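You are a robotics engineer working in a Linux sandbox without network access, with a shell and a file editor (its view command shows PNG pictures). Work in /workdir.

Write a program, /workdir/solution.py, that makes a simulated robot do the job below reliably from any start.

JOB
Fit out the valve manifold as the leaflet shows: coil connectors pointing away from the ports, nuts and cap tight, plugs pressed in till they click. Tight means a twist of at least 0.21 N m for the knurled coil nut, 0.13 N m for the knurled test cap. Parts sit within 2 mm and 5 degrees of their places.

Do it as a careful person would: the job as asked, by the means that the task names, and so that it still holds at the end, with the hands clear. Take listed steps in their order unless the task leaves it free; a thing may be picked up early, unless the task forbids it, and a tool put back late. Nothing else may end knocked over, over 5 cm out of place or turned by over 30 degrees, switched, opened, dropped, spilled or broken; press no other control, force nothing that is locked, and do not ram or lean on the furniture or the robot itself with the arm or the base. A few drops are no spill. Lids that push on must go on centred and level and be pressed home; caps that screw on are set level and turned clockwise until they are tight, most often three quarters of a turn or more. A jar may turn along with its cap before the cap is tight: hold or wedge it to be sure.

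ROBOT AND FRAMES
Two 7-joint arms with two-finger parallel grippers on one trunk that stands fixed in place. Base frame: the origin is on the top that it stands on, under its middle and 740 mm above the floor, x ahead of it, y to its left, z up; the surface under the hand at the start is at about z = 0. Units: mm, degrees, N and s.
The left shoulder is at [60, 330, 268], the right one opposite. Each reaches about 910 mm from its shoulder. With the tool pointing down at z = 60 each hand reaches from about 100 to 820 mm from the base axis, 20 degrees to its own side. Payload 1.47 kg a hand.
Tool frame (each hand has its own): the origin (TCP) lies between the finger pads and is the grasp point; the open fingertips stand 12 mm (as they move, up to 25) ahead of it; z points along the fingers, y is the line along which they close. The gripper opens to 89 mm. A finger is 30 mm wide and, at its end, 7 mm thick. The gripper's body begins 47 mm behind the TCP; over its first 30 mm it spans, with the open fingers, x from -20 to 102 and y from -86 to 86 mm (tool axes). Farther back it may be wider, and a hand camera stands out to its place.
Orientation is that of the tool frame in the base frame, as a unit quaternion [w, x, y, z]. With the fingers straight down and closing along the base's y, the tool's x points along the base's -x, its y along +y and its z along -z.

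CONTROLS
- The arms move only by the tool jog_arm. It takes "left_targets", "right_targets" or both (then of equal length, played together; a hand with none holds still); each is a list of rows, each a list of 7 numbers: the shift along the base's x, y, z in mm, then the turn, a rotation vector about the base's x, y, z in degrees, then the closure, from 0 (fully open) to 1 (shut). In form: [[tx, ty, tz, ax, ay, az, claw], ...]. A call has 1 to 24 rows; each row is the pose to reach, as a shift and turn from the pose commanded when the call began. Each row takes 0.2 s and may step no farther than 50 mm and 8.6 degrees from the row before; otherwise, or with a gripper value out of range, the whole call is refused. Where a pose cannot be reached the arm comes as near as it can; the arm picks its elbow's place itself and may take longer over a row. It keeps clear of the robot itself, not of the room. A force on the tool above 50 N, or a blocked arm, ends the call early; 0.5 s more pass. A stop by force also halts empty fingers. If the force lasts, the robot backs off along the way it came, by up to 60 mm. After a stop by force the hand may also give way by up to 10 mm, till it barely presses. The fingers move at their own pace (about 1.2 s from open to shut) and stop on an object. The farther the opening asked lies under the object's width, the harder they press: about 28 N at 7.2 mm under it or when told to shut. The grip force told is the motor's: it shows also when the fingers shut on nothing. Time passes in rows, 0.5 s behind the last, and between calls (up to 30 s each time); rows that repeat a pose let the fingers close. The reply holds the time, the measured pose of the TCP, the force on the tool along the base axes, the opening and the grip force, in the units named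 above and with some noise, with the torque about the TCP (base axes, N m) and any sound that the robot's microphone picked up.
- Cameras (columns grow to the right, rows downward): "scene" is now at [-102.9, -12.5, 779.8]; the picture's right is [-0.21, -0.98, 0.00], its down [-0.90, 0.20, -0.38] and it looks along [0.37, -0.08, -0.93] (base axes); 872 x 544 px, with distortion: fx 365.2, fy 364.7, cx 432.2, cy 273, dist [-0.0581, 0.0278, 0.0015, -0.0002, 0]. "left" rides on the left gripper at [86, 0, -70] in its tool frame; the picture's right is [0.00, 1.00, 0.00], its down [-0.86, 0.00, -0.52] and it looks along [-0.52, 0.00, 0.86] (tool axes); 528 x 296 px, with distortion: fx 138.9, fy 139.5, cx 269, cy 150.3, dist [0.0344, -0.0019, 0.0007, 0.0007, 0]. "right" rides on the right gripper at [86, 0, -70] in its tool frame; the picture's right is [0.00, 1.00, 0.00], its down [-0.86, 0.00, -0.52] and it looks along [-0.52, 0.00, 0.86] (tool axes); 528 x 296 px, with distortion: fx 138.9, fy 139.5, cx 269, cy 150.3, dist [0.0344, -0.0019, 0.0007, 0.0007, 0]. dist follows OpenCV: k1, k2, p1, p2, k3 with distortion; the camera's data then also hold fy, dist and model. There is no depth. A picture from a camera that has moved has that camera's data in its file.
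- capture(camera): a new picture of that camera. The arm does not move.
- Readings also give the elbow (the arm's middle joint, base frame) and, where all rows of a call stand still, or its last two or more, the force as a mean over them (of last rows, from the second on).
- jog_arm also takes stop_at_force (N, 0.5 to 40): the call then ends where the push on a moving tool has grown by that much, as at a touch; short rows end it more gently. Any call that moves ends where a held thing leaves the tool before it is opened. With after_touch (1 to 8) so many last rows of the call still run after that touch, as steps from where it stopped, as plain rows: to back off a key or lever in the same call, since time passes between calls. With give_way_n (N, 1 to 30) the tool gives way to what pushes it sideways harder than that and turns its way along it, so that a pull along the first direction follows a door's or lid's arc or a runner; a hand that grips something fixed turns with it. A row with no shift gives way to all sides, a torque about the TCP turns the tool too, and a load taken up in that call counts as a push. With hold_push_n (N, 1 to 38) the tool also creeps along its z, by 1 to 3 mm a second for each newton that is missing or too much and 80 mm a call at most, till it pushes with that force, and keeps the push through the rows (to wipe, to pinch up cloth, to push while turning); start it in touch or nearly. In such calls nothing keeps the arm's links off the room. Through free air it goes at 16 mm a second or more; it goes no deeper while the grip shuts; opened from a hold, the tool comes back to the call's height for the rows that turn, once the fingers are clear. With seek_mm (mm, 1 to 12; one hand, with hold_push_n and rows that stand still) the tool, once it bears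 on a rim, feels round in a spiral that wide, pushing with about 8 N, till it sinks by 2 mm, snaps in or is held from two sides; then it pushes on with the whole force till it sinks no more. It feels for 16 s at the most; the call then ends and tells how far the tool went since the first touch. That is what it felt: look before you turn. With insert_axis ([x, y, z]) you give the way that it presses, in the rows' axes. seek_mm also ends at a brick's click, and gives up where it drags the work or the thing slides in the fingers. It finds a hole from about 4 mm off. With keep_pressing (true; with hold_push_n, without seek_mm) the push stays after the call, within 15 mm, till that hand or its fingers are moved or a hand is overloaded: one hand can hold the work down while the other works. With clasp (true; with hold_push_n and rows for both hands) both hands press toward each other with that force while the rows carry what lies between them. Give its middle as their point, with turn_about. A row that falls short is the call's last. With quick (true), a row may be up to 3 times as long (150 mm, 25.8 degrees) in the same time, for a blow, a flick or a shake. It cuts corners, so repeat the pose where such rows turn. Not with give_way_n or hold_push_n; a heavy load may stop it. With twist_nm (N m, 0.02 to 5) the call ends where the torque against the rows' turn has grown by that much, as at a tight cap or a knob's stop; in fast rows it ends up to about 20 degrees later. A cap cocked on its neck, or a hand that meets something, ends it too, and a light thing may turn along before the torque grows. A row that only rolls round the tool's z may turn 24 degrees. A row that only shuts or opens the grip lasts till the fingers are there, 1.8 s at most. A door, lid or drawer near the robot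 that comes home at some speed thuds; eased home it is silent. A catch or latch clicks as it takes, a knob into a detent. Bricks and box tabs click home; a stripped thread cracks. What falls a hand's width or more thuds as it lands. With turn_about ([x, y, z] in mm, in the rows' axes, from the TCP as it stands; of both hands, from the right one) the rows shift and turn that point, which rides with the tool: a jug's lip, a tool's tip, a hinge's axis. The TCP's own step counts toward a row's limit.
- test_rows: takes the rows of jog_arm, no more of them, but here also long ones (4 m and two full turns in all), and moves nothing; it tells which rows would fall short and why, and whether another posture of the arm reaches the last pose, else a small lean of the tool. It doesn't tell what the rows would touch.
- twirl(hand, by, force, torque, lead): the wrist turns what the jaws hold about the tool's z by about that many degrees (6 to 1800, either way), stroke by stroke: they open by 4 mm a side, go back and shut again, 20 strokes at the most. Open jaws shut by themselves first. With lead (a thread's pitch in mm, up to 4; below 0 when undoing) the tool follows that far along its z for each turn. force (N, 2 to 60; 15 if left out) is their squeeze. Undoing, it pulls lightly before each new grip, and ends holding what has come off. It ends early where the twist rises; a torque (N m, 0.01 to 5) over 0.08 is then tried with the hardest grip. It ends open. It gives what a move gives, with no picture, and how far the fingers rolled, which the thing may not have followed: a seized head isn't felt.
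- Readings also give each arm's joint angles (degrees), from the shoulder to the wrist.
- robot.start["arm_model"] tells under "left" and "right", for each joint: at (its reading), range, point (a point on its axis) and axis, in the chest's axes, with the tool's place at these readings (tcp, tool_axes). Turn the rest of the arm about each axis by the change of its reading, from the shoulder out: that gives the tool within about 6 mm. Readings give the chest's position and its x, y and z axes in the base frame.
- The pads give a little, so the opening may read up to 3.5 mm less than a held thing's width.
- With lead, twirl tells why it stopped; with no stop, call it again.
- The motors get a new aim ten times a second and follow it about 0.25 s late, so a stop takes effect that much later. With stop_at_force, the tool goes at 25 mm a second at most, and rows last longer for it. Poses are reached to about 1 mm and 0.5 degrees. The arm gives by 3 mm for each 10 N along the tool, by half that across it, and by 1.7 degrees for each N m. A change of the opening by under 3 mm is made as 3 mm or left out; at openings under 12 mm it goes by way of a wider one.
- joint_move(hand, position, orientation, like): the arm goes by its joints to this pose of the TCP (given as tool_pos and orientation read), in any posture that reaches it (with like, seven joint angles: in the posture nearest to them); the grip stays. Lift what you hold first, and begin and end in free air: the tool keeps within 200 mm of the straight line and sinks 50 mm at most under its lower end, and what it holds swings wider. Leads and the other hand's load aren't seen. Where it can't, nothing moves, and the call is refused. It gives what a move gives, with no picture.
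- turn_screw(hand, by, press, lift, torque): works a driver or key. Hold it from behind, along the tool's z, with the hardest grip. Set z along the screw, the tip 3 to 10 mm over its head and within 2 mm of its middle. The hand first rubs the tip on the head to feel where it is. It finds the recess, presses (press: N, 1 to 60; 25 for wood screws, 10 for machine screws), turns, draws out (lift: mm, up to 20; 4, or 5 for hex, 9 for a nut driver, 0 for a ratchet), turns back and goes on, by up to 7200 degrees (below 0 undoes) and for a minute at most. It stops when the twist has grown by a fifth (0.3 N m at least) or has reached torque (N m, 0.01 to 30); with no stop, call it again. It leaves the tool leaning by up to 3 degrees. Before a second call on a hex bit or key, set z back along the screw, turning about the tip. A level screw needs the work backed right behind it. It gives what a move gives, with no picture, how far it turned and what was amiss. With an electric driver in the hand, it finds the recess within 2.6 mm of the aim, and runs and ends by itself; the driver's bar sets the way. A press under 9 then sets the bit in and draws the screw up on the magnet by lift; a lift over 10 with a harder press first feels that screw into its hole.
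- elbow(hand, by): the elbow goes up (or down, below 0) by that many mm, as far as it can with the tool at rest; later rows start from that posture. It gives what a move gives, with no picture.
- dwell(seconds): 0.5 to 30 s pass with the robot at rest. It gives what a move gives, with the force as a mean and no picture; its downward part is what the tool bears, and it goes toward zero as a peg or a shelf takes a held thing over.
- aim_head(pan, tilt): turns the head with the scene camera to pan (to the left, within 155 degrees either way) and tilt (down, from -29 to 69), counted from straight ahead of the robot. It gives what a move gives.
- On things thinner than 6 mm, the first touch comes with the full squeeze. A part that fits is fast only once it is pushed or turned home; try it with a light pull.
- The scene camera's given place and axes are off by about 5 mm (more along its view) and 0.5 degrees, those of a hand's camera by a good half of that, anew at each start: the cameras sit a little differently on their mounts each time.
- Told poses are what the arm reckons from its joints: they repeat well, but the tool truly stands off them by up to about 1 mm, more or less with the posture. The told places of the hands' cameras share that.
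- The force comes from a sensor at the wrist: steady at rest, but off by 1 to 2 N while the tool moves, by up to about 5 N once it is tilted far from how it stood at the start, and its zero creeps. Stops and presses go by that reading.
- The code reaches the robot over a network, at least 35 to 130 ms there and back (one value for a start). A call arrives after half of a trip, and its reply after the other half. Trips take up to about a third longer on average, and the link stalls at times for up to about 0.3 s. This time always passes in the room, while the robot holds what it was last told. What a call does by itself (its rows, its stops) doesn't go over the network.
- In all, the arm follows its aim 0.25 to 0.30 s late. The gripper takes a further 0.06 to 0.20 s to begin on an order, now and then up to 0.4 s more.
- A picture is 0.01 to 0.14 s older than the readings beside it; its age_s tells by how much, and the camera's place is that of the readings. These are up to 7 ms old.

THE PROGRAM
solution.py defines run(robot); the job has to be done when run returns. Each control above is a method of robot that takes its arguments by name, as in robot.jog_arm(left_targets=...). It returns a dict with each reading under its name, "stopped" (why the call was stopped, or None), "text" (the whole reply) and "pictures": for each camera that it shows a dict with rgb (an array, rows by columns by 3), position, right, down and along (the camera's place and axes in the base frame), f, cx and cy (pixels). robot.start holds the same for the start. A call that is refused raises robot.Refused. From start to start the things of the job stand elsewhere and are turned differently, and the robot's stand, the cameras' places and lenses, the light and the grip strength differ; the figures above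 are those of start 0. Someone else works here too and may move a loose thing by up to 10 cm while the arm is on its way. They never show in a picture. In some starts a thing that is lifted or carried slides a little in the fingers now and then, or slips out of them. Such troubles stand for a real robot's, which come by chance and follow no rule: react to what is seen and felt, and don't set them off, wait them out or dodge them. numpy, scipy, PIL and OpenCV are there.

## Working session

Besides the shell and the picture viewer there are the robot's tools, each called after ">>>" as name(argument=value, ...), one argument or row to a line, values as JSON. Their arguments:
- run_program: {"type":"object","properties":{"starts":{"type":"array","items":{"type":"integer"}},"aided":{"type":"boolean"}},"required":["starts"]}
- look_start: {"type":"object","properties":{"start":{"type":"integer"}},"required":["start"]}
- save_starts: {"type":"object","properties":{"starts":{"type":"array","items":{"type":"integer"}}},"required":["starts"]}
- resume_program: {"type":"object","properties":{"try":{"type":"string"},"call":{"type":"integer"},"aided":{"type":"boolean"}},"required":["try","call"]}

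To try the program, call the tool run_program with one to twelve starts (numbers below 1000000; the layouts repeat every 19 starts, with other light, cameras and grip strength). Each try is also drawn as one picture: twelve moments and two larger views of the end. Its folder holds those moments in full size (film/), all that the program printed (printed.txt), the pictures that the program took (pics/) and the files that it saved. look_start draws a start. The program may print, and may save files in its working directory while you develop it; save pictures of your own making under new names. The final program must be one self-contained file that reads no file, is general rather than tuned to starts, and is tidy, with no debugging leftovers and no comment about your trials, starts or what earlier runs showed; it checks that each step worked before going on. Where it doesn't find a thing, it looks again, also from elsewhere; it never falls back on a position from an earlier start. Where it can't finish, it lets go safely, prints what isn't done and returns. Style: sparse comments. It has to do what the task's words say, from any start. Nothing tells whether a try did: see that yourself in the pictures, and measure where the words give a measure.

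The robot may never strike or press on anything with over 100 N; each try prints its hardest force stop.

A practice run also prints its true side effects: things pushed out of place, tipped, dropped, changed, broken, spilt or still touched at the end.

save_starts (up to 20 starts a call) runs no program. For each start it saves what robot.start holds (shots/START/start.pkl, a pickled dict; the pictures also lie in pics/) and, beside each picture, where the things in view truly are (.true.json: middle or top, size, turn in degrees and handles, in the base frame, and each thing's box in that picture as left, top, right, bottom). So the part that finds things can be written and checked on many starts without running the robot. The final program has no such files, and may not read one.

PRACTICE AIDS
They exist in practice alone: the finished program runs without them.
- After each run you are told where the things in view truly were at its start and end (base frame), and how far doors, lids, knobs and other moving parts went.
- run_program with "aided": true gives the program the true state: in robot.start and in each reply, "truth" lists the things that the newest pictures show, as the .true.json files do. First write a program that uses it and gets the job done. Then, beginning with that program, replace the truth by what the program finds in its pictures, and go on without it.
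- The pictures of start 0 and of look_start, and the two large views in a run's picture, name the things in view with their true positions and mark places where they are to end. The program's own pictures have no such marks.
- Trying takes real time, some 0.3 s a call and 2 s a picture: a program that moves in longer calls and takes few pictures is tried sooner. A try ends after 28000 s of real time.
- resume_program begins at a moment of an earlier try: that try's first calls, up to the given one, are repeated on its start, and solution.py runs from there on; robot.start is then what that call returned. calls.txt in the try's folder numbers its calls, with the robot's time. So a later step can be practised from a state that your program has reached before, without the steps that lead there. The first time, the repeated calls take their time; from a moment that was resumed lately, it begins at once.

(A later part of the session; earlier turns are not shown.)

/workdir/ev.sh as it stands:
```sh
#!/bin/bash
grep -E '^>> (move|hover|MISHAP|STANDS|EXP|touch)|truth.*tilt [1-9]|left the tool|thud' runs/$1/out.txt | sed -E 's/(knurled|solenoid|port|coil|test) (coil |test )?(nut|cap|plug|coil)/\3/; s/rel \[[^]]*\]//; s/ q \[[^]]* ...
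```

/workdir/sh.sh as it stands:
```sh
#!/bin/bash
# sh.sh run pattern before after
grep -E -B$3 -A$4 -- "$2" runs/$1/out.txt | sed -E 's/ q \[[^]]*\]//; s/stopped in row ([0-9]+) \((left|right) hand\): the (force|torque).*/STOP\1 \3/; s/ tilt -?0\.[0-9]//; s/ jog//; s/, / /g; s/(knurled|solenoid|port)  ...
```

>>> run_program(
  starts=[5,14,20,19,21,29,30,32,35,36,22,26],
  aided=true,
)

```text
start 5: the program ran to its end; ended at 3039 s after 1175 calls; force stops 0; side effects: none; picture: runs/025_start5/film.png
truly, at the start (base frame, mm): solenoid coil middle [371.0, 242.0, 22.0], turned -8.0 degrees; solenoid coil middle [124.0, 148.0, 22.0], turned 142.0 degrees; solenoid coil middle [393.0, 338.0, 22.0], turned -149.0 degrees; knurled coil nut middle [427.0, -14.0, 8.0], turned -68.0 degrees; knurled coil nut middle [261.0, -247.0, 8.0], turned 62.0 degrees; knurled coil nut middle [140.0, -67.0, 8.0], turned 130.0 degrees; knurled test cap middle [262.0, 212.0, 10.0], turned 135.0 degrees; port plug middle [231.0, -184.0, 12.0], turned 123.0 degrees; port plug middle [113.0, -15.0, 12.0], turned 118.0 degrees; port plug middle [384.0, -126.0, 12.0], turned 28.0 degrees; port plug middle [158.0, -263.0, 12.0], turned 128.0 degrees; leaflet middle [593.0, -30.0, 133.0], turned -92.0 degrees; valve manifold middle [265.0, 50.0, 50.0], turned -90.0 degrees
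truly, at the end (base frame, mm): solenoid coil middle [301.0, 112.0, 65.0], turned -90.0 degrees; solenoid coil middle [300.0, 51.0, 65.0], turned -88.0 degrees; solenoid coil middle [300.0, -12.0, 65.0], turned -90.0 degrees; knurled coil nut middle [291.0, -12.0, 95.0], turned 12.0 degrees; knurled coil nut middle [291.0, 50.0, 95.0], turned -118.0 degrees; knurled coil nut middle [291.0, 112.0, 95.0], turned -14.0 degrees; knurled test cap middle [233.0, 50.0, 61.0], turned 156.0 degrees; port plug middle [481.0, -181.0, 11.0], turned -24.0 degrees; port plug middle [113.0, -15.0, 12.0], turned 118.0 degrees; port plug middle [384.0, -126.0, 12.0], turned 28.0 degrees; port plug middle [158.0, -263.0, 12.0], turned 128.0 degrees; box of nitrile gloves middle [620.0, 580.0, 33.0], turned -84.0 degrees; insulating tape middle [600.0, -500.0, 10.0], turned -90.0 degrees
Stopped: the part is not where it was seen. Not done: red plug, blue plug, yellow plug, yellow plug

start 14: the program ran to its end; ended at 960 s after 409 calls; force stops 0; side effects: none; picture: runs/025_start14/film.png
truly, at the start (base frame, mm): solenoid coil middle [397.0, 162.0, 22.0], turned -22.0 degrees; solenoid coil middle [217.0, 223.0, 22.0], turned 115.0 degrees; solenoid coil middle [102.0, -13.0, 22.0], turned 175.0 degrees; knurled coil nut middle [129.0, -267.0, 8.0], turned 177.0 degrees; knurled coil nut middle [380.0, -14.0, 8.0], turned 10.0 degrees; knurled coil nut middle [83.0, -154.0, 8.0], turned 29.0 degrees; knurled test cap middle [331.0, 218.0, 10.0], turned 100.0 degrees; port plug middle [241.0, -200.0, 12.0], turned -8.0 degrees; port plug middle [365.0, -82.0, 12.0], turned 94.0 degrees; port plug middle [172.0, -158.0, 12.0], turned 29.0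 degrees; port plug middle [218.0, -108.0, 12.0], turned 49.0 degrees; leaflet middle [588.0, 91.0, 133.0], turned -87.0 degrees; valve manifold middle [265.0, 50.0, 50.0], turned -90.0 degrees
truly, at the end (base frame, mm): solenoid coil middle [300.0, 112.0, 65.0], turned -90.0 degrees; solenoid coil middle [300.0, 50.0, 65.0], turned -89.0 degrees; solenoid coil middle [300.0, -11.0, 65.0], turned -89.0 degrees; knurled coil nut middle [291.0, -12.0, 95.0], turned -100.0 degrees; knurled coil nut middle [291.0, 112.0, 95.0], turned -98.0 degrees; knurled coil nut middle [291.0, 50.0, 95.0], turned 75.0 degrees; knurled test cap middle [233.0, 50.0, 61.0], turned 98.0 degrees; port plug middle [233.0, 124.0, 38.0], turned 24.0 degrees; port plug middle [233.0, 89.0, 38.0], turned 108.0 degrees; port plug middle [233.0, -24.0, 38.0], turned 32.0 degrees; port plug middle [233.0, 11.0, 38.0], turned 57.0 degrees; box of nitrile gloves middle [620.0, 580.0, 33.0], turned -84.0 degrees; insulating tape middle [600.0, -500.0, 10.0], turned -90.0 degrees

start 20: the program ran to its end; ended at 1081 s after 439 calls; force stops 0; side effects: none; picture: runs/025_start20/film.png
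truly, at the start (base frame, mm): solenoid coil middle [438.0, -120.0, 22.0], turned -18.0 degrees; solenoid coil middle [162.0, 196.0, 22.0], turned 135.0 degrees; solenoid coil middle [296.0, 233.0, 22.0], turned -72.0 degrees; knurled coil nut middle [263.0, -339.0, 8.0], turned -36.0 degrees; knurled coil nut middle [175.0, -317.0, 8.0], turned -175.0 degrees; knurled coil nut middle [387.0, -300.0, 8.0], turned -114.0 degrees; knurled test cap middle [359.0, 86.0, 10.0], turned -96.0 degrees; port plug middle [151.0, 46.0, 12.0], turned -124.0 degrees; port plug middle [134.0, -202.0, 12.0], turned -158.0 degrees; port plug middle [178.0, -271.0, 12.0], turned -73.0 degrees; port plug middle [337.0, 132.0, 12.0], turned 149.0 degrees; leaflet middle [596.0, -68.0, 133.0], turned -93.0 degrees; valve manifold middle [265.0, -50.0, 50.0], turned -90.0 degrees
truly, at the end (base frame, mm): solenoid coil middle [300.0, -112.0, 65.0], turned -90.0 degrees; solenoid coil middle [301.0, -50.0, 65.0], turned -90.0 degrees; solenoid coil middle [301.0, 12.0, 65.0], turned -91.0 degrees; knurled coil nut middle [291.0, -50.0, 95.0], turned 106.0 degrees; knurled coil nut middle [291.0, -112.0, 95.0], turned -51.0 degrees; knurled coil nut middle [291.0, 12.0, 95.0], turned 5.0 degrees; knurled test cap middle [233.0, -50.0, 61.0], turned -112.0 degrees; port plug middle [233.0, 24.0, 38.0], turned -141.0 degrees; port plug middle [233.0, -11.0, 38.0], turned -87.0 degrees; port plug middle [233.0, -124.0, 38.0], turned -23.0 degrees; port plug middle [233.0, -89.0, 38.0], turned 145.0 degrees; insulating tape middle [600.0, -600.0, 10.0], turned -90.0 degrees; box of nitrile gloves middle [620.0, 480.0, 33.0], turned -84.0 degrees

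start 19: the program ran to its end; ended at 1094 s after 476 calls; force stops 0; side effects: none; picture: runs/025_start19/film.png
truly, at the start (base frame, mm): solenoid coil middle [294.0, 136.0, 22.0], turned 17.0 degrees; solenoid coil middle [99.0, 155.0, 22.0], turned 155.0 degrees; solenoid coil middle [291.0, 238.0, 22.0], turned -46.0 degrees; knurled coil nut middle [229.0, 130.0, 8.0], turned -145.0 degrees; knurled coil nut middle [319.0, -258.0, 8.0], turned -179.0 degrees; knurled coil nut middle [420.0, -47.0, 8.0], turned 40.0 degrees; knurled test cap middle [160.0, 66.0, 10.0], turned 12.0 degrees; port plug middle [189.0, -341.0, 12.0], turned 144.0 degrees; port plug middle [370.0, -229.0, 12.0], turned -57.0 degrees; port plug middle [168.0, -222.0, 12.0], turned 148.0 degrees; port plug middle [158.0, -118.0, 12.0], turned 162.0 degrees; valve manifold middle [265.0, -50.0, 50.0], turned -90.0 degrees; leaflet middle [582.0, -68.0, 133.0], turned -87.0 degrees
truly, at the end (base frame, mm): solenoid coil middle [300.0, 12.0, 65.0], turned -91.0 degrees; solenoid coil middle [300.0, -50.0, 65.0], turned -90.0 degrees; solenoid coil middle [300.0, -112.0, 65.0], turned -90.0 degrees; knurled coil nut middle [291.0, -112.0, 95.0], turned -131.0 degrees; knurled coil nut middle [291.0, 12.0, 95.0], turned -140.0 degrees; knurled coil nut middle [291.0, -50.0, 95.0], turned -106.0 degrees; knurled test cap middle [233.0, -50.0, 61.0], turned 92.0 degrees; port plug middle [233.0, 24.0, 38.0], turned -167.0 degrees; port plug middle [233.0, -11.0, 38.0], turned -13.0 degrees; port plug middle [233.0, -124.0, 38.0], turned -96.0 degrees; port plug middle [233.0, -89.0, 38.0], turned 130.0 degrees; insulating tape middle [600.0, -600.0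, 10.0], turned -90.0 degrees; box of nitrile gloves middle [620.0, 480.0, 33.0], turned -84.0 degrees

start 21: the program ran to its end; ended at 862 s after 381 calls; force stops 0; side effects: none; picture: runs/025_start21/film.png
truly, at the start (base frame, mm): solenoid coil middle [199.0, 344.0, 22.0], turned 76.0 degrees; solenoid coil middle [288.0, 144.0, 22.0], turned 91.0 degrees; solenoid coil middle [442.0, -48.0, 22.0], turned -79.0 degrees; knurled coil nut middle [386.0, -108.0, 8.0], turned 84.0 degrees; knurled coil nut middle [130.0, -159.0, 8.0], turned -7.0 degrees; knurled coil nut middle [355.0, -300.0, 8.0], turned 14.0 degrees; knurled test cap middle [424.0, 36.0, 10.0], turned 112.0 degrees; port plug middle [369.0, -1.0, 12.0], turned -29.0 degrees; port plug middle [104.0, -11.0, 12.0], turned -47.0 degrees; port plug middle [321.0, -445.0, 12.0], turned 157.0 degrees; port plug middle [363.0, 89.0, 12.0], turned 78.0 degrees; leaflet middle [588.0, -49.0, 133.0], turned -89.0 degrees; valve manifold middle [265.0, -50.0, 50.0], turned -90.0 degrees; box of nitrile gloves middle [620.0, 480.0, 33.0], turned -84.0 degrees
truly, at the end (base frame, mm): solenoid coil middle [300.0, -111.0, 65.0], turned -90.0 degrees; solenoid coil middle [300.0, -49.0, 65.0], turned -89.0 degrees; solenoid coil middle [300.0, 13.0, 65.0], turned -90.0 degrees; knurled coil nut middle [291.0, 12.0, 95.0], turned 153.0 degrees; knurled coil nut middle [291.0, -112.0, 95.0], turned 43.0 degrees; knurled coil nut middle [291.0, -50.0, 95.0], turned 132.0 degrees; knurled test cap middle [233.0, -50.0, 61.0], turned 118.0 degrees; port plug middle [233.0, 24.0, 38.0], turned -12.0 degrees; port plug middle [233.0, -11.0, 38.0], turned 72.0 degrees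; port plug middle [233.0, -89.0, 38.0], turned -125.0 degrees; port plug middle [233.0, -124.0, 38.0], turned 74.0 degrees; insulating tape middle [600.0, -600.0, 10.0], turned -90.0 degrees; box of nitrile gloves middle [620.0, 480.0, 33.0], turned -84.0 degrees

start 29: the program ran to its end; ended at 975 s after 436 calls; force stops 0; side effects: none; picture: runs/025_start29/film.png
truly, at the start (base frame, mm): solenoid coil middle [429.0, 340.0, 22.0], turned -24.0 degrees; solenoid coil middle [26.0, 99.0, 22.0], turned 142.0 degrees; solenoid coil middle [405.0, 197.0, 22.0], turned -60.0 degrees; knurled coil nut middle [52.0, -192.0, 8.0], turned 22.0 degrees; knurled coil nut middle [385.0, -364.0, 8.0], turned -4.0 degrees; knurled coil nut middle [225.0, -369.0, 8.0], turned 165.0 degrees; knurled test cap middle [192.0, 274.0, 10.0], turned 167.0 degrees; port plug middle [401.0, -73.0, 12.0], turned -21.0 degrees; port plug middle [264.0, -216.0, 12.0], turned -116.0 degrees; port plug middle [316.0, -419.0, 12.0], turned -54.0 degrees; port plug middle [350.0, -277.0, 12.0], turned -126.0 degrees; leaflet middle [587.0, -58.0, 133.0], turned -94.0 degrees; valve manifold middle [265.0, -50.0, 50.0], turned -90.0 degrees
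truly, at the end (base frame, mm): solenoid coil middle [301.0, -112.0, 65.0], turned -91.0 degrees; solenoid coil middle [300.0, -50.0, 65.0], turned -90.0 degrees; solenoid coil middle [301.0, 12.0, 65.0], turned -91.0 degrees; knurled coil nut middle [291.0, -112.0, 95.0], turned 57.0 degrees; knurled coil nut middle [291.0, 12.0, 95.0], turned 130.0 degrees; knurled coil nut middle [291.0, -50.0, 95.0], turned -57.0 degrees; knurled test cap middle [233.0, -50.0, 61.0], turned -109.0 degrees; port plug middle [233.0, 24.0, 38.0], turned -36.0 degrees; port plug middle [233.0, -11.0, 38.0], turned -84.0 degrees; port plug middle [233.0, -124.0, 38.0], turned 15.0 degrees; port plug middle [233.0, -89.0, 38.0], turned -82.0 degrees; insulating tape middle [600.0, -600.0, 10.0], turned -90.0 degrees; box of nitrile gloves middle [620.0, 480.0, 33.0], turned -84.0 degrees

start 30: the program ran to its end; ended at 992 s after 413 calls; force stops 1, the hardest at 57 N; side effects: none; picture: runs/025_start30/film.png
truly, at the start (base frame, mm): solenoid coil middle [102.0, 150.0, 22.0], turned -56.0 degrees; solenoid coil middle [300.0, 254.0, 22.0], turned -29.0 degrees; solenoid coil middle [213.0, 453.0, 22.0], turned 131.0 degrees; knurled coil nut middle [285.0, -162.0, 8.0], turned 120.0 degrees; knurled coil nut middle [88.0, -232.0, 8.0], turned 152.0 degrees; knurled coil nut middle [388.0, -256.0, 8.0], turned -105.0 degrees; knurled test cap middle [397.0, 217.0, 10.0], turned -24.0 degrees; port plug middle [91.0, -75.0, 12.0], turned -165.0 degrees; port plug middle [232.0, -220.0, 12.0], turned -113.0 degrees; port plug middle [429.0, -181.0, 12.0], turned 173.0 degrees; port plug middle [42.0, -135.0, 12.0], turned 125.0 degrees; leaflet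 middle [589.0, 106.0, 133.0], turned -88.0 degrees; valve manifold middle [265.0, 50.0, 50.0], turned -90.0 degrees; box of nitrile gloves middle [620.0, 580.0, 33.0], turned -84.0 degrees
truly, at the end (base frame, mm): solenoid coil middle [300.0, 112.0, 65.0], turned -90.0 degrees; solenoid coil middle [300.0, 49.0, 65.0], turned -90.0 degrees; solenoid coil middle [300.0, -13.0, 65.0], turned -96.0 degrees; knurled coil nut middle [291.0, 112.0, 95.0], turned -143.0 degrees; knurled coil nut middle [291.0, -12.0, 95.0], turned -177.0 degrees; knurled coil nut middle [291.0, 50.0, 95.0], turned 18.0 degrees; knurled test cap middle [233.0, 50.0, 61.0], turned -11.0 degrees; port plug middle [233.0, 124.0, 38.0], turned -25.0 degrees; port plug middle [233.0, 89.0, 38.0], turned -54.0 degrees; port plug middle [233.0, 11.0, 38.0], turned 165.0 degrees; port plug middle [233.0, -24.0, 38.0], turned 96.0 degrees; box of nitrile gloves middle [620.0, 580.0, 33.0], turned -84.0 degrees; insulating tape middle [600.0, -500.0, 10.0], turned -90.0 degrees

start 32: the program ran to its end; ended at 1115 s after 480 calls; force stops 0; side effects: none; picture: runs/025_start32/film.png
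truly, at the start (base frame, mm): solenoid coil middle [407.0, 353.0, 22.0], turned -130.0 degrees; solenoid coil middle [77.0, 527.0, 22.0], turned -158.0 degrees; solenoid coil middle [120.0, 140.0, 22.0], turned -175.0 degrees; knurled coil nut middle [279.0, 59.0, 8.0], turned -136.0 degrees; knurled coil nut middle [382.0, -26.0, 8.0], turned -100.0 degrees; knurled coil nut middle [161.0, -24.0, 8.0], turned 23.0 degrees; knurled test cap middle [413.0, 290.0, 10.0], turned -122.0 degrees; port plug middle [416.0, 37.0, 12.0], turned -101.0 degrees; port plug middle [228.0, 4.0, 12.0], turned 78.0 degrees; port plug middle [37.0, 98.0, 12.0], turned 96.0 degrees; port plug middle [409.0, 115.0, 12.0], turned -117.0 degrees; leaflet middle [581.0, 226.0, 133.0], turned -92.0 degrees; valve manifold middle [265.0, 250.0, 50.0], turned -90.0 degrees
truly, at the end (base frame, mm): solenoid coil middle [301.0, 312.0, 65.0], turned -90.0 degrees; solenoid coil middle [301.0, 250.0, 65.0], turned -90.0 degrees; solenoid coil middle [301.0, 188.0, 65.0], turned -91.0 degrees; knurled coil nut middle [291.0, 188.0, 95.0], turned 42.0 degrees; knurled coil nut middle [291.0, 250.0, 95.0], turned -4.0 degrees; knurled coil nut middle [291.0, 312.0, 95.0], turned 157.0 degrees; knurled test cap middle [233.0, 250.0, 61.0], turned -123.0 degrees; port plug middle [233.0, 324.0, 38.0], turned 7.0 degrees; port plug middle [233.0, 289.0, 38.0], turned 70.0 degrees; port plug middle [233.0, 176.0, 38.0], turned 93.0 degrees; port plug middle [233.0, 211.0, 38.0], turned -64.0 degrees; box of nitrile gloves middle [620.0, 780.0, 33.0], turned -84.0 degrees

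start 35: the program ran to its end; ended at 952 s after 435 calls; force stops 0; side effects: none; picture: runs/025_start35/film.png
truly, at the start (base frame, mm): solenoid coil middle [241.0, 382.0, 22.0], turned 33.0 degrees; solenoid coil middle [510.0, 328.0, 22.0], turned -97.0 degrees; solenoid coil middle [182.0, 496.0, 22.0], turned -130.0 degrees; knurled coil nut middle [401.0, 56.0, 8.0], turned 6.0 degrees; knurled coil nut middle [144.0, -116.0, 8.0], turned -158.0 degrees; knurled coil nut middle [394.0, 9.0, 8.0], turned -94.0 degrees; knurled test cap middle [397.0, 426.0, 10.0], turned -30.0 degrees; port plug middle [144.0, 178.0, 12.0], turned 29.0 degrees; port plug middle [292.0, -111.0, 12.0], turned 155.0 degrees; port plug middle [380.0, 129.0, 12.0], turned 129.0 degrees; port plug middle [371.0, 298.0, 12.0], turned -81.0 degrees; leaflet middle [553.0, 45.0, 133.0], turned -89.0 degrees; valve manifold middle [265.0, 150.0, 50.0], turned -90.0 degrees; box of nitrile gloves middle [620.0, 680.0, 33.0], turned -84.0 degrees
truly, at the end (base frame, mm): solenoid coil middle [301.0, 89.0, 65.0], turned -90.0 degrees; solenoid coil middle [300.0, 150.0, 65.0], turned -90.0 degrees; solenoid coil middle [301.0, 212.0, 65.0], turned -91.0 degrees; knurled coil nut middle [291.0, 88.0, 95.0], turned 63.0 degrees; knurled coil nut middle [291.0, 212.0, 95.0], turned -57.0 degrees; knurled coil nut middle [291.0, 150.0, 95.0], turned 40.0 degrees; knurled test cap middle [233.0, 150.0, 61.0], turned -43.0 degrees; port plug middle [233.0, 224.0, 38.0], turned -7.0 degrees; port plug middle [233.0, 189.0, 38.0], turned 177.0 degrees; port plug middle [233.0, 76.0, 38.0], turned 108.0 degrees; port plug middle [233.0, 111.0, 38.0], turned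 -128.0 degrees; box of nitrile gloves middle [620.0, 680.0, 33.0], turned -84.0 degrees; insulating tape middle [600.0, -400.0, 10.0], turned -90.0 degrees

start 36: the program ran to its end; ended at 981 s after 410 calls; force stops 0; side effects: none; picture: runs/025_start36/film.png
truly, at the start (base frame, mm): solenoid coil middle [302.0, 128.0, 22.0], turned -10.0 degrees; solenoid coil middle [100.0, 205.0, 22.0], turned -103.0 degrees; solenoid coil middle [367.0, 217.0, 22.0], turned -26.0 degrees; knurled coil nut middle [125.0, -1.0, 8.0], turned 2.0 degrees; knurled coil nut middle [202.0, -223.0, 8.0], turned -11.0 degrees; knurled coil nut middle [383.0, -223.0, 8.0], turned -5.0 degrees; knurled test cap middle [371.0, -29.0, 10.0], turned -13.0 degrees; port plug middle [260.0, -326.0, 12.0], turned 13.0 degrees; port plug middle [417.0, -160.0, 12.0], turned 87.0 degrees; port plug middle [393.0, -92.0, 12.0], turned 125.0 degrees; port plug middle [330.0, -364.0, 12.0], turned -151.0 degrees; leaflet middle [567.0, -58.0, 133.0], turned -90.0 degrees; valve manifold middle [265.0, -50.0, 50.0], turned -90.0 degrees; insulating tape middle [600.0, -600.0, 10.0], turned -90.0 degrees
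truly, at the end (base frame, mm): solenoid coil middle [300.0, -112.0, 65.0], turned -90.0 degrees; solenoid coil middle [300.0, -50.0, 65.0], turned -90.0 degrees; solenoid coil middle [301.0, 12.0, 65.0], turned -89.0 degrees; knurled coil nut middle [291.0, -112.0, 95.0], turned 53.0 degrees; knurled coil nut middle [291.0, -50.0, 95.0], turned 77.0 degrees; knurled coil nut middle [291.0, 12.0, 95.0], turned 105.0 degrees; knurled test cap middle [233.0, -50.0, 61.0], turned 37.0 degrees; port plug middle [233.0, 24.0, 38.0], turned 53.0 degrees; port plug middle [233.0, -11.0, 38.0], turned 131.0 degrees; port plug middle [233.0, -89.0, 38.0], turned 168.0 degrees; port plug middle [233.0, -124.0, 38.0], turned -94.0 degrees; insulating tape middle [600.0, -600.0, 10.0], turned -90.0 degrees; box of nitrile gloves middle [620.0, 480.0, 33.0], turned -84.0 degrees

start 22: the program ran to its end; ended at 1004 s after 446 calls; force stops 0; side effects: none; picture: runs/025_start22/film.png
truly, at the start (base frame, mm): solenoid coil middle [101.0, 122.0, 22.0], turned 79.0 degrees; solenoid coil middle [409.0, 152.0, 22.0], turned -122.0 degrees; solenoid coil middle [274.0, 373.0, 22.0], turned -157.0 degrees; knurled coil nut middle [231.0, -250.0, 8.0], turned 173.0 degrees; knurled coil nut middle [369.0, -172.0, 8.0], turned -107.0 degrees; knurled coil nut middle [431.0, -235.0, 8.0], turned -64.0 degrees; knurled test cap middle [315.0, 286.0, 10.0], turned 144.0 degrees; port plug middle [161.0, -302.0, 12.0], turned -178.0 degrees; port plug middle [312.0, -314.0, 12.0], turned 23.0 degrees; port plug middle [113.0, 39.0, 12.0], turned 15.0 degrees; port plug middle [263.0, -102.0, 12.0], turned 146.0 degrees; leaflet middle [577.0, -9.0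, 133.0], turned -88.0 degrees; valve manifold middle [265.0, 50.0, 50.0], turned -90.0 degrees
truly, at the end (base frame, mm): solenoid coil middle [300.0, -12.0, 65.0], turned -89.0 degrees; solenoid coil middle [301.0, 50.0, 65.0], turned -91.0 degrees; solenoid coil middle [301.0, 112.0, 65.0], turned -90.0 degrees; knurled coil nut middle [291.0, -12.0, 95.0], turned -79.0 degrees; knurled coil nut middle [291.0, 112.0, 95.0], turned -11.0 degrees; knurled coil nut middle [291.0, 50.0, 95.0], turned 43.0 degrees; knurled test cap middle [233.0, 50.0, 61.0], turned 157.0 degrees; port plug middle [233.0, 124.0, 38.0], turned -96.0 degrees; port plug middle [233.0, 89.0, 38.0], turned 73.0 degrees; port plug middle [233.0, 11.0, 38.0], turned -121.0 degrees; port plug middle [233.0, -24.0, 38.0], turned 175.0 degrees; box of nitrile gloves middle [620.0, 580.0, 33.0], turned -84.0 degrees; insulating tape middle [600.0, -500.0, 10.0], turned -90.0 degrees

start 26: the program ran to its end; ended at 889 s after 383 calls; force stops 0; side effects: none; picture: runs/025_start26/film.png
truly, at the start (base frame, mm): solenoid coil middle [90.0, -94.0, 22.0], turned -92.0 degrees; solenoid coil middle [441.0, 79.0, 22.0], turned 1.0 degrees; solenoid coil middle [365.0, 125.0, 22.0], turned -48.0 degrees; knurled coil nut middle [324.0, -538.0, 8.0], turned 150.0 degrees; knurled coil nut middle [387.0, -161.0, 8.0], turned -95.0 degrees; knurled coil nut middle [426.0, -260.0, 8.0], turned -115.0 degrees; knurled test cap middle [331.0, 209.0, 10.0], turned 129.0 degrees; port plug middle [160.0, -142.0, 12.0], turned -65.0 degrees; port plug middle [386.0, -353.0, 12.0], turned -116.0 degrees; port plug middle [295.0, -309.0, 12.0], turned 62.0 degrees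; port plug middle [59.0, -159.0, 12.0], turned -166.0 degrees; leaflet middle [577.0, -182.0, 133.0], turned -93.0 degrees; valve manifold middle [265.0, -150.0, 50.0], turned -90.0 degrees; box of nitrile gloves middle [620.0, 380.0, 33.0], turned -84.0 degrees
truly, at the end (base frame, mm): solenoid coil middle [301.0, -212.0, 65.0], turned -90.0 degrees; solenoid coil middle [301.0, -150.0, 65.0], turned -90.0 degrees; solenoid coil middle [301.0, -88.0, 65.0], turned -90.0 degrees; knurled coil nut middle [291.0, -88.0, 95.0], turned -55.0 degrees; knurled coil nut middle [291.0, -150.0, 95.0], turned 31.0 degrees; knurled coil nut middle [291.0, -212.0, 95.0], turned -110.0 degrees; knurled test cap middle [233.0, -150.0, 61.0], turned 121.0 degrees; port plug middle [233.0, -76.0, 38.0], turned -72.0 degrees; port plug middle [233.0, -111.0, 38.0], turned -60.0 degrees; port plug middle [233.0, -189.0, 38.0], turned 96.0 degrees; port plug middle [233.0, -224.0, 38.0], turned -100.0 degrees; insulating tape middle [600.0, -700.0, 10.0], turned -90.0 degrees
```

```bash
cd /workdir; ./ev.sh 025_start5 130 | tail -n +22 | head -70
```

```text
touch [0.3 -0.5 7.6]
 truth nut [282, -245, 14] yaw 147 tilt 90 [-3, 31]
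move nut grey left 4.01 [281.2 -245.5 30.7 125.1 0 ] [380 240 30.7 208 0 ] 0 False up=[-1 0 0.] yaw -124
 truth nut [282, -245, 14] yaw 147 tilt 90 [-3, 31]
MISHAP the part lies otherwise than it seemed
 truth nut [282, -245, 14] yaw 147 tilt 90 [-3, 31]
move nut grey left 0.99 [289.6 -228.9 29.1 127.6 52 ] [394.8 243.2 30.9 206.8 -38 ] 0 False up=[-1 0 0.] yaw 60
 truth nut [282, -245, 14] yaw 147 tilt 90 [-3, 31]
hover nut grey 0.83 [281 -245.1 14 ] up=[-1 0 0.] yaw 58 [0.3 -0.8 0 ]
move nut grey left 0.28 [381.3 239.7 27.8 236 0 ] [291.4 50.5 114.8 320 0 ] 280 True 
hover nut grey 0.82 [380.8 239.2 8 ] up=[0 0 1.] yaw 0 [-0.5 -0.5 0 ]
 truth nut [292, 51, 131] yaw -107 tilt 1 [123, 139]
touch [-0.2 -1.4 7 ]
 truth nut [352, -66, 8] yaw -24 tilt 180 [0, 16]
move nut grey right 1.05 [352.5 -78.5 29.1 229.3 52 ] [281.1 -330 30.9 180 -38 ] 0 False up=[-0 0 -1.] yaw 0
 truth nut [352, -66, 8] yaw -24 tilt 180 [0, 16]
hover nut grey 0.81 [352.6 -66 8 ] up=[-0 0 -1.] yaw 0 [0.1 0.1 0 ]
 truth nut [262, -326, 14] yaw -89 tilt 90 [-6, 34]
move nut grey right 4.01 [265.5 -324.8 30.8 178.2 -25 ] [259.8 -483.5 31 124.7 -25 ] 0 False up=[-1 0 0.] yaw -180
 truth nut [262, -326, 14] yaw -89 tilt 90 [-6, 34]
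hover nut grey 0.87 [261.8 -325 14 ] up=[-1 0 0.] yaw -179 [-0.3 -0.2 0 ]
 truth nut [260, -481, 14] yaw 177 tilt 90 [-6, 34]
move nut grey right 0.78 [259.6 -494 30.9 127.7 -30 ] [373.3 -374.4 27.5 121.4 60 ] 0 False up=[-1 0 0.] yaw -92
 truth nut [260, -481, 14] yaw 177 tilt 90 [-6, 34]
MISHAP the part lies otherwise than it seemed
 truth nut [260, -481, 14] yaw 177 tilt 90 [-6, 34]
move nut grey right 0.86 [261 -462.2 27.8 119.9 60 ] [273.8 -330 31.2 180 -30 ] 0 False up=[-1 0 0.] yaw 87
 truth nut [260, -481, 14] yaw 177 tilt 90 [-6, 34]
hover nut grey 0.85 [259.9 -479.5 14 ] up=[-1 0 0.] yaw 88 [-0 0.6 0 ]
move nut grey left 0.66 [259 -330.1 27.8 264 0 ] [291 -11.3 114.8 320 0 ] 280 True 
hover nut grey 0.78 [258.7 -330.3 8 ] up=[0 0 1.] yaw 0 [-0.3 -0.2 0 ]
touch [0.6 -0.8 7.3]
move cap yellow left 0.56 [261.9 213 28 236 0 ] [232.7 50.5 79.3 292 0 ] 112 True 
hover cap yellow 0.74 [261.4 212.6 9.5] up=[0 0 1.] yaw 0 [-0.5 -0.3 0 ]
touch [0.3 -1.4 9 ]
move plug red left 0.24 [229.1 -184.5 37.5 180 0 ] [232.6 124.7 63.5 180 0 ] 0 True 
hover plug red 0.80 [229.1 -184.8 11.5] up=[0 0 1.] yaw 0 [0 -0.3 0 ]
EXP slip row 11
MISHAP the part slipped out of the fingers
 truth plug [481, -181, 11] yaw -24 tilt 109 [-8, 29]
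move plug red left 1.89 [472.9 -179.5 29.9 50.6 0 ] [304 -158.1 29.9 180 0 ] 0 False up=[-0.9 0 -0.3] yaw 76
 truth plug [481, -181, 11] yaw -24 tilt 109 [-8, 29]
MISHAP the part is not where it was seen
 truth plug [481, -181, 11] yaw -24 tilt 109 [-8, 29]
move plug red left 1.91 [473.1 -179.6 29.9 50.6 0 ] [304 -158.1 29.9 180 0 ] 0 False up=[-0.9 0 -0.3] yaw 75
 truth plug [481, -181, 11] yaw -24 tilt 109 [-8, 29]
MISHAP the part is not where it was seen
 truth plug [481, -181, 11] yaw -24 tilt 109 [-8, 29]
move plug red left 1.91 [473.2 -179.5 29.9 50.6 0 ] [304 -158.1 29.9 180 0 ] 0 False up=[-0.9 0 -0.3] yaw 76
 truth plug [481, -181, 11] yaw -24 tilt 109 [-8, 29]
MISHAP the part is not where it was seen
 truth plug [481, -181, 11] yaw -24 tilt 109 [-8, 29]
move plug red left 1.9 [473.1 -179.4 29.9 50.6 0 ] [304 -158.1 29.9 180 0 ] 0 False up=[-0.9 0 -0.3] yaw 74
 truth plug [481, -181, 11] yaw -24 tilt 109 [-8, 29]
MISHAP the part is not where it was seen
 truth plug [481, -181, 11] yaw -24 tilt 109 [-8, 29]
move plug red left 1.9 [473.1 -179.5 29.9 50.6 0 ] [304 -158.1 29.9 180 0 ] 0 False up=[-0.9 0 -0.3] yaw 74
 truth plug [481, -181, 11] yaw -24 tilt 109 [-8, 29]
MISHAP the part is not where it was seen
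 truth plug [481, -181, 11] yaw -24 tilt 109 [-8, 29]
move plug red left 1.91 [473.2 -179.5 29.9 50.6 0 ] [304 -158.1 29.9 180 0 ] 0 False up=[-0.9 0 -0.3] yaw 75
 truth plug [481, -181, 11] yaw -24 tilt 109 [-8, 29]
MISHAP the part is not where it was seen
 truth plug [481, -181, 11] yaw -24 tilt 109 [-8, 29]
move plug red left 1.87 [472.6 -179.6 29.9 50.6 0 ] [304 -158.1 29.9 180 0 ] 0 False up=[-0.9 0 -0.3] yaw 76
 truth plug [481, -181, 11] yaw -24 tilt 109 [-8, 29]
MISHAP the part is not where it was seen
 truth plug [481, -181, 11] yaw -24 tilt 109 [-8, 29]
move plug red left 1.9 [473.1 -179.6 29.9 50.6 0 ] [304 -158.1 29.9 180 0 ] 0 False up=[-0.9 0 -0.3] yaw 76
 truth plug [481, -181, 11] yaw -24 tilt 109 [-8, 29]
```

```bash
cd /workdir && ./ev.sh 025_start30 130 | head -50; grep -n "force on" runs/025_start30/out.txt | grep -v stop_at | cut -c1-250
```

```text
move coil grey left 1.21 [91.8 140.8 49.1 297.2 15 ] [286.3 111 92.1 224 15 ] 0 True 
hover coil grey 0.79 [95.4 143.7 22 ] up=[0 0 1.] yaw 37 [0.4 0.5 0 ]
touch [-0.1 -0.9 53.9]
move coil green left 0.03 [295.8 244.8 46.1 260.5 0 ] [291 48 89.1 230.7 0 ] 0 True 
hover coil green 0.81 [295.7 245.5 22 ] up=[0 0 1.] yaw 62 [-0.1 0.7 0 ]
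touch [-0.2 0.8 52.9]
move coil grey left 0.55 [220.4 457.9 46.1 190.5 0 ] [292.1 -14 89.1 56.1 0 ] 0 True 
hover coil grey 0.79 [220.3 458 22 ] up=[0 0 1.] yaw -132 [-0.1 0.2 0 ]
#92 jog l t192 [320.6, 381.6, 176] yaw 179 tilt 0.2 F [-0.2, -0.2, 0.4] Mz 0 w 0 thud stopped in row 12 (left hand): the held thin
MISHAP the part slipped out of the fingers
move coil grey left 0.16 [321.2 411.6 46.1 183.5 0 ] [292.1 -14 89.1 56.1 0 ] 0 True 
hover coil grey 0.79 [321.3 411.7 22 ] up=[0 0 1.] yaw -159 [0.1 0 0 ]
 truth coil [299, -15, 133] yaw -96 tilt 1 [110, 155]
touch [0.4 0.5 52.7]
move nut grey left 0.28 [287.3 -163.1 27.8 236 0 ] [292.1 110.6 114.8 320 0 ] 280 True 
hover nut grey 0.83 [286.6 -162.4 8 ] up=[0 0 1.] yaw 0 [-0.7 0.8 0 ]
 truth nut [292, 111, 131] yaw -134 tilt 1 [123, 140]
touch [1.1 0.1 6.7]
move nut grey left 0.28 [390.4 -257 27.8 236 0 ] [290.7 48.2 114.8 320 0 ] 280 True 
hover nut grey 0.83 [390.1 -256.5 8 ] up=[0 0 1.] yaw 0 [-0.3 0.5 0 ]
#171 jog l t385 [339.5, -37.8, 175.6] yaw -116.2 tilt 0.1 F [-0.6, 0.6, 0.6] Mz -0.01 w 0 stopped in row 15 (left hand): the held 
MISHAP the part slipped out of the fingers
move nut grey left 0.28 [362.7 -80.5 27.8 236 0 ] [290.7 48.2 114.8 320 0 ] 280 True 
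hover nut grey 0.80 [362.2 -80 8 ] up=[0 0 1.] yaw 0 [-0.5 0.6 0 ]
touch [0.2 0.7 6.7]
move nut grey right 1.82 [88.4 -225.7 31.8 180 -25 ] [305.7 -145.8 31.8 180 -25 ] 0 False 
hover nut grey 0.85 [86.6 -233.5 8 ] up=[0 0 1.] yaw 0 [0.2 -0.5 0 ]
move nut grey right 0.28 [300.4 -150.4 27.8 236 0 ] [291.2 -14.4 114.8 320 0 ] 280 True 
hover nut grey 0.80 [300.5 -151.2 8 ] up=[0 0 1.] yaw 0 [0.1 -0.7 0 ]
 truth nut [290, -15, 131] yaw -144 tilt 1 [123, 139]
touch [0.4 0.6 9.1]
move cap yellow right 0.54 [396 215.6 28 166 0 ] [232.4 49.1 79.3 166 0 ] 112 True 
hover cap yellow 0.78 [395.3 215.2 9.5] up=[0 0 1.] yaw 0 [-0.7 -0.4 0 ]
touch [-0.1 0.4 10.1]
move plug red right 1.62 [93.7 -77.4 40.1 68.7 -12 ] [230.7 125.9 66.1 221.7 -12 ] 0 True 
hover plug red 0.77 [89.1 -74.8 11.5] up=[0 0 1.] yaw 0 [-1.5 0.9 0 ]
touch [0.5 0.3 8.1]
move plug blue left 0.46 [233.1 -221 37.5 194 0 ] [232.4 88.6 63.5 236 0 ] 0 True 
hover plug blue 0.80 [233.3 -221.6 11.5] up=[0 0 1.] yaw 0 [0.2 -0.6 0 ]
touch [0.7 -1 8.6]
move plug yellow left 0.4 [430 -181.8 37.5 236 0 ] [234.4 9.2 63.5 236 0 ] 0 True 
hover plug yellow 0.73 [431.4 -181.5 11.5] up=[0 0 1.] yaw 0 [1.4 0.3 0 ]
 truth plug [232, 8, 124] yaw 164 tilt 1 [112, 136]
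touch [0.6 1.1 6.2]
move plug yellow right 1.18 [37 -135.1 40.1 249.1 -12 ] [232.3 -21.6 66.1 249.5 -12 ] 0 True 
hover plug yellow 0.77 [40.7 -135.7 11.5] up=[0 0 1.] yaw 0 [0.4 0.2 0 ]
 truth plug [235, -25, 121] yaw 96 tilt 1 [109, 133]
touch [0.2 0.7 1.2]
518:#389 jog l t937 [235.7, 11.8, 61.8] yaw 174.4 tilt -0.6 F [-0.08, 2.7, 6.54] Mz -0.01 w 14.8 q [-15, -4, 77, 150, 8, 33, 50] {'hold_push_n': 9, 'seek_mm': 4, 'insert_axis': [0, 0, -1]} snap stopped in row 3 (left hand): the force on the tool pass
```

```bash
cd /workdir && sed -n '/^#92 /,/^#116 /p' runs/025_start30/out.txt | sed -E 's/ q \[[^]]*\]//' | cut -c1-210; ./sh.sh 025_start30 '^#389 ' 12 8 260
```

```text
#92 jog l t192 [320.6, 381.6, 176.0] yaw 179.0 tilt 0.2 F [-0.2, -0.2, 0.4] Mz 0.0 w 0.0  thud stopped in row 12 (left hand): the held thing left the tool; the commanded pose is now the measured  
>> MISHAP the part slipped out of the fingers
#93 jog l t193 [320.7, 381.5, 176.0] yaw 179.0 tilt 0.2 F [-0.39, 0.09, 0.36] Mz 0.0 w 6.0    
#94 capture left pic 26
   truth solenoid coil [312.0, 410.0, 22.0] rel [  -8.7   28.5 -154. ] yaw 105.0 tilt 0 [0.0, 44.0]
   loose greynu(290,-157)0.85 redpl(92,-70)0.83 greynu(394,-252)0.80 greynu(89,-229)0.79 bluepl(235,-216)0.77 yellpl(43,-131)0.68 yellpl(433,-176)0.68 greyco(322,411)0.77 yellca(396,216)0.79
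#95 test l every row is in reach
#96 jog l t197 [320.7, 381.5, 176.0] yaw 179.0 tilt 0.2 F [-0.41, 0.14, 0.35] Mz 0.0 w 53.2    
#97 jog l t199 [321.5, 411.0, 175.4] yaw 150.7 tilt -0.2 F [-0.3, 0.0, 0.2] Mz 0.0 w 53.2    
#98 capture left pic 27
   truth solenoid coil [312.0, 410.0, 22.0] rel [  -9.5   -1.  -153.4] yaw 105.0 tilt 0 [0.0, 44.0]
#99 jog l t202 [322.3, 412.1, 174.6] yaw -139.7 tilt -0.0 F [-0.3, 0.0, 0.0] Mz 0.0 w 53.2    
#100 capture left pic 28
   truth solenoid coil [312.0, 410.0, 22.0] rel [ -10.3   -2.1 -152.6] yaw 105.0 tilt 0 [0.0, 44.0]
   loose greynu(290,-157)0.85 redpl(92,-70)0.83 greynu(394,-252)0.80 greynu(89,-229)0.79 bluepl(235,-216)0.77 yellpl(43,-131)0.68 yellpl(433,-176)0.68 greyco(321,411)0.76 yellca(397,212)0.79
>> move coil grey left 0.16 [321.2 411.6  46.1 183.5   0. ] [292.1 -14.   89.1  56.1   0. ] 0.0 True 
#101 jog l t206 [320.9, 411.7, 91.3] yaw -159.0 tilt 0.0 F [-0.6, 0.1, 0.5] Mz 0.0 w 53.2    
#102 capture left pic 29
   truth solenoid coil [312.0, 410.0, 22.0] rel [ -8.9  -1.7 -69.3] yaw 105.0 tilt 0 [0.0, 44.0]
>> hover coil grey 0.79 [321.3 411.7  22. ] up=[0. 0. 1.] yaw -159 [0.1 0.  0. ]
#103 jog l t213 [322.1, 411.5, 45.8] yaw -158.9 tilt 0.1 F [-0.5, -0.2, 0.5] Mz 0.0 w 53.2 {'stop_at_force': 6}   
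#104 jog l t214 [322.1, 411.5, 45.9] yaw -158.4 tilt 0.1 F [-0.43, -0.02, 0.84] Mz -0.01 w 39.2    
#105 jog l t218 [320.8, 198.6, 175.1] yaw 93.6 tilt 0.4 F [-0.3, 0.0, -2.0] Mz 0.01 w 39.2    
#106 jog l t223 [291.1, -14.0, 156.7] yaw 0.2 tilt 0.1 F [-0.4, 0.4, -1.5] Mz -0.01 w 39.2    
#107 capture left pic 30
   truth solenoid coil [299.0, -15.0, 133.0] rel [  7.9  -1.  -23.7] yaw -96.0 tilt 1 [110.0, 155.0]
>> track 79.0 [265.7  48.8   0. ] -0.4
#108 jog l t224 [290.2, -13.9, 156.9] yaw -0.3 tilt 0.1 F [0.2, 0.4, -1.9] Mz 0.0 w 39.2    
#109 jog l t226 [290.9, -13.0, 141.6] yaw -0.3 tilt -0.5 F [0.2, 1.3, -0.2] Mz 0.0 w 39.2 {'stop_at_force': 10}  stopped in row 2 (left hand): the force on the tool changed by as much as was asked; the commande
>> touch [ 0.4  0.5 52.7]
#110 jog l t231 [292.5, -10.9, 89.2] yaw -0.3 tilt 0.3 F [0.38, 1.33, 1.12] Mz 0.0 w 39.2 {'hold_push_n': 9, 'seek_mm': 4, 'insert_axis': [0, 0, -1]}  stopped in row 3 (left hand): it sank and bears again, or i
#111 jog l t232 [292.7, -11.0, 89.3] yaw -0.2 tilt 0.3 F [-2.39, 3.09, 6.25] Mz 0.0 w 39.2 {'stop_at_force': 10}  stopped in row 3 (left hand): the force on the tool changed by as much as was asked; the command
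>> in [2.2 2.5 0.4] 
#112 jog l t234 [292.8, -11.2, 89.5] yaw -0.2 tilt 0.2 F [-0.07, 0.03, -0.19] Mz 0.0 w 46.0    
#113 jog l t235 [292.5, -11.3, 175.0] yaw -0.2 tilt 0.3 F [-0.37, 0.74, 1.0] Mz 0.0 w 46.0    
#114 test l every row is in reach
#115 test l every row is in reach
#116 jog l t242 [292.4, -11.3, 174.9] yaw -0.2 tilt 0.3 F [-0.03, 0.1, 0.58] Mz 0.0 w 42.8    
#382 capture left pic 58
   truth plug [429.0 -181.0 12.0] rel [ -0.3   0.1 -70.1] yaw 173.0 tilt 0 [0.0 23.0]
>> hover plug yellow 0.73 [ 431.4 -181.5   11.5] up=[0. 0. 1.] yaw 0 [1.4 0.3 0. ]
#383 l t926 [431.4 -181.7 38.3] yaw -178.1 F [0.3 0.4 0.8] Mz 0.0 w 30.8 {'stop_at_force': 6}   
#384 l t927 [431.2 -181.7 38.4] yaw -178.1 F [-0.22 0.21 0.46] Mz -0.01 w 14.8    
#385 l t930 [234.5 9.3 149.9] yaw 174.5 F [0.0 0.5 0.6] Mz 0.0 w 14.8    
#386 capture left pic 59
   truth plug [232.0 8.0 124.0] rel [ -2.5  -1.3 -25.9] yaw 164.0 tilt 1 [112.0 136.0]
>> track 45.0 [266.4  49.8   0. ] 0.1
#387 l t932 [234.7 10.3 87.2] yaw 174.4 F [-0.4 0.4 0.1] Mz 0.0 w 14.8    
#388 l t934 [235.1 11.9 70.6] yaw 175.0 F [0.8 1.9 -0.4] Mz -0.01 w 14.8 {'stop_at_force': 6}  STOP2 force
>> touch [0.6 1.1 6.2]
#389 l t937 [235.7 11.8 61.8] yaw 174.4 F [-0.08 2.7 6.54] Mz -0.01 w 14.8 {'hold_push_n': 9 'seek_mm': 4 'insert_axis': [0 0 -1]} snap STOP3 force
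>> in [ 1.2  1.  -2.6] snap
#390 l t938 [235.9 11.8 62.0] yaw 174.4 F [-0.45 1.69 2.38] Mz -0.01 w 17.6    
#391 l t940 [235.6 11.5 174.4] yaw 174.5 F [-0.58 0.67 0.85] Mz -0.01 w 17.6    
#392 l t947 [319.9 640.6 249.7] yaw -129.9 F [0.0 0.2 0.2] Mz -0.01 w 17.6    
#393 test r every row is in reach
#394 test r every row is in reach
#395 r t949 [319.6 -639.6 249.9] yaw 130.2 F [-0.3 -0.12 0.58] Mz -0.01 w 30.4    
#396 r t953 [319.7 -282.8 197.0] yaw -120.8 tilt -8.8 F [-0.1 0.0 0.2] Mz 0.0 w 30.4    
```

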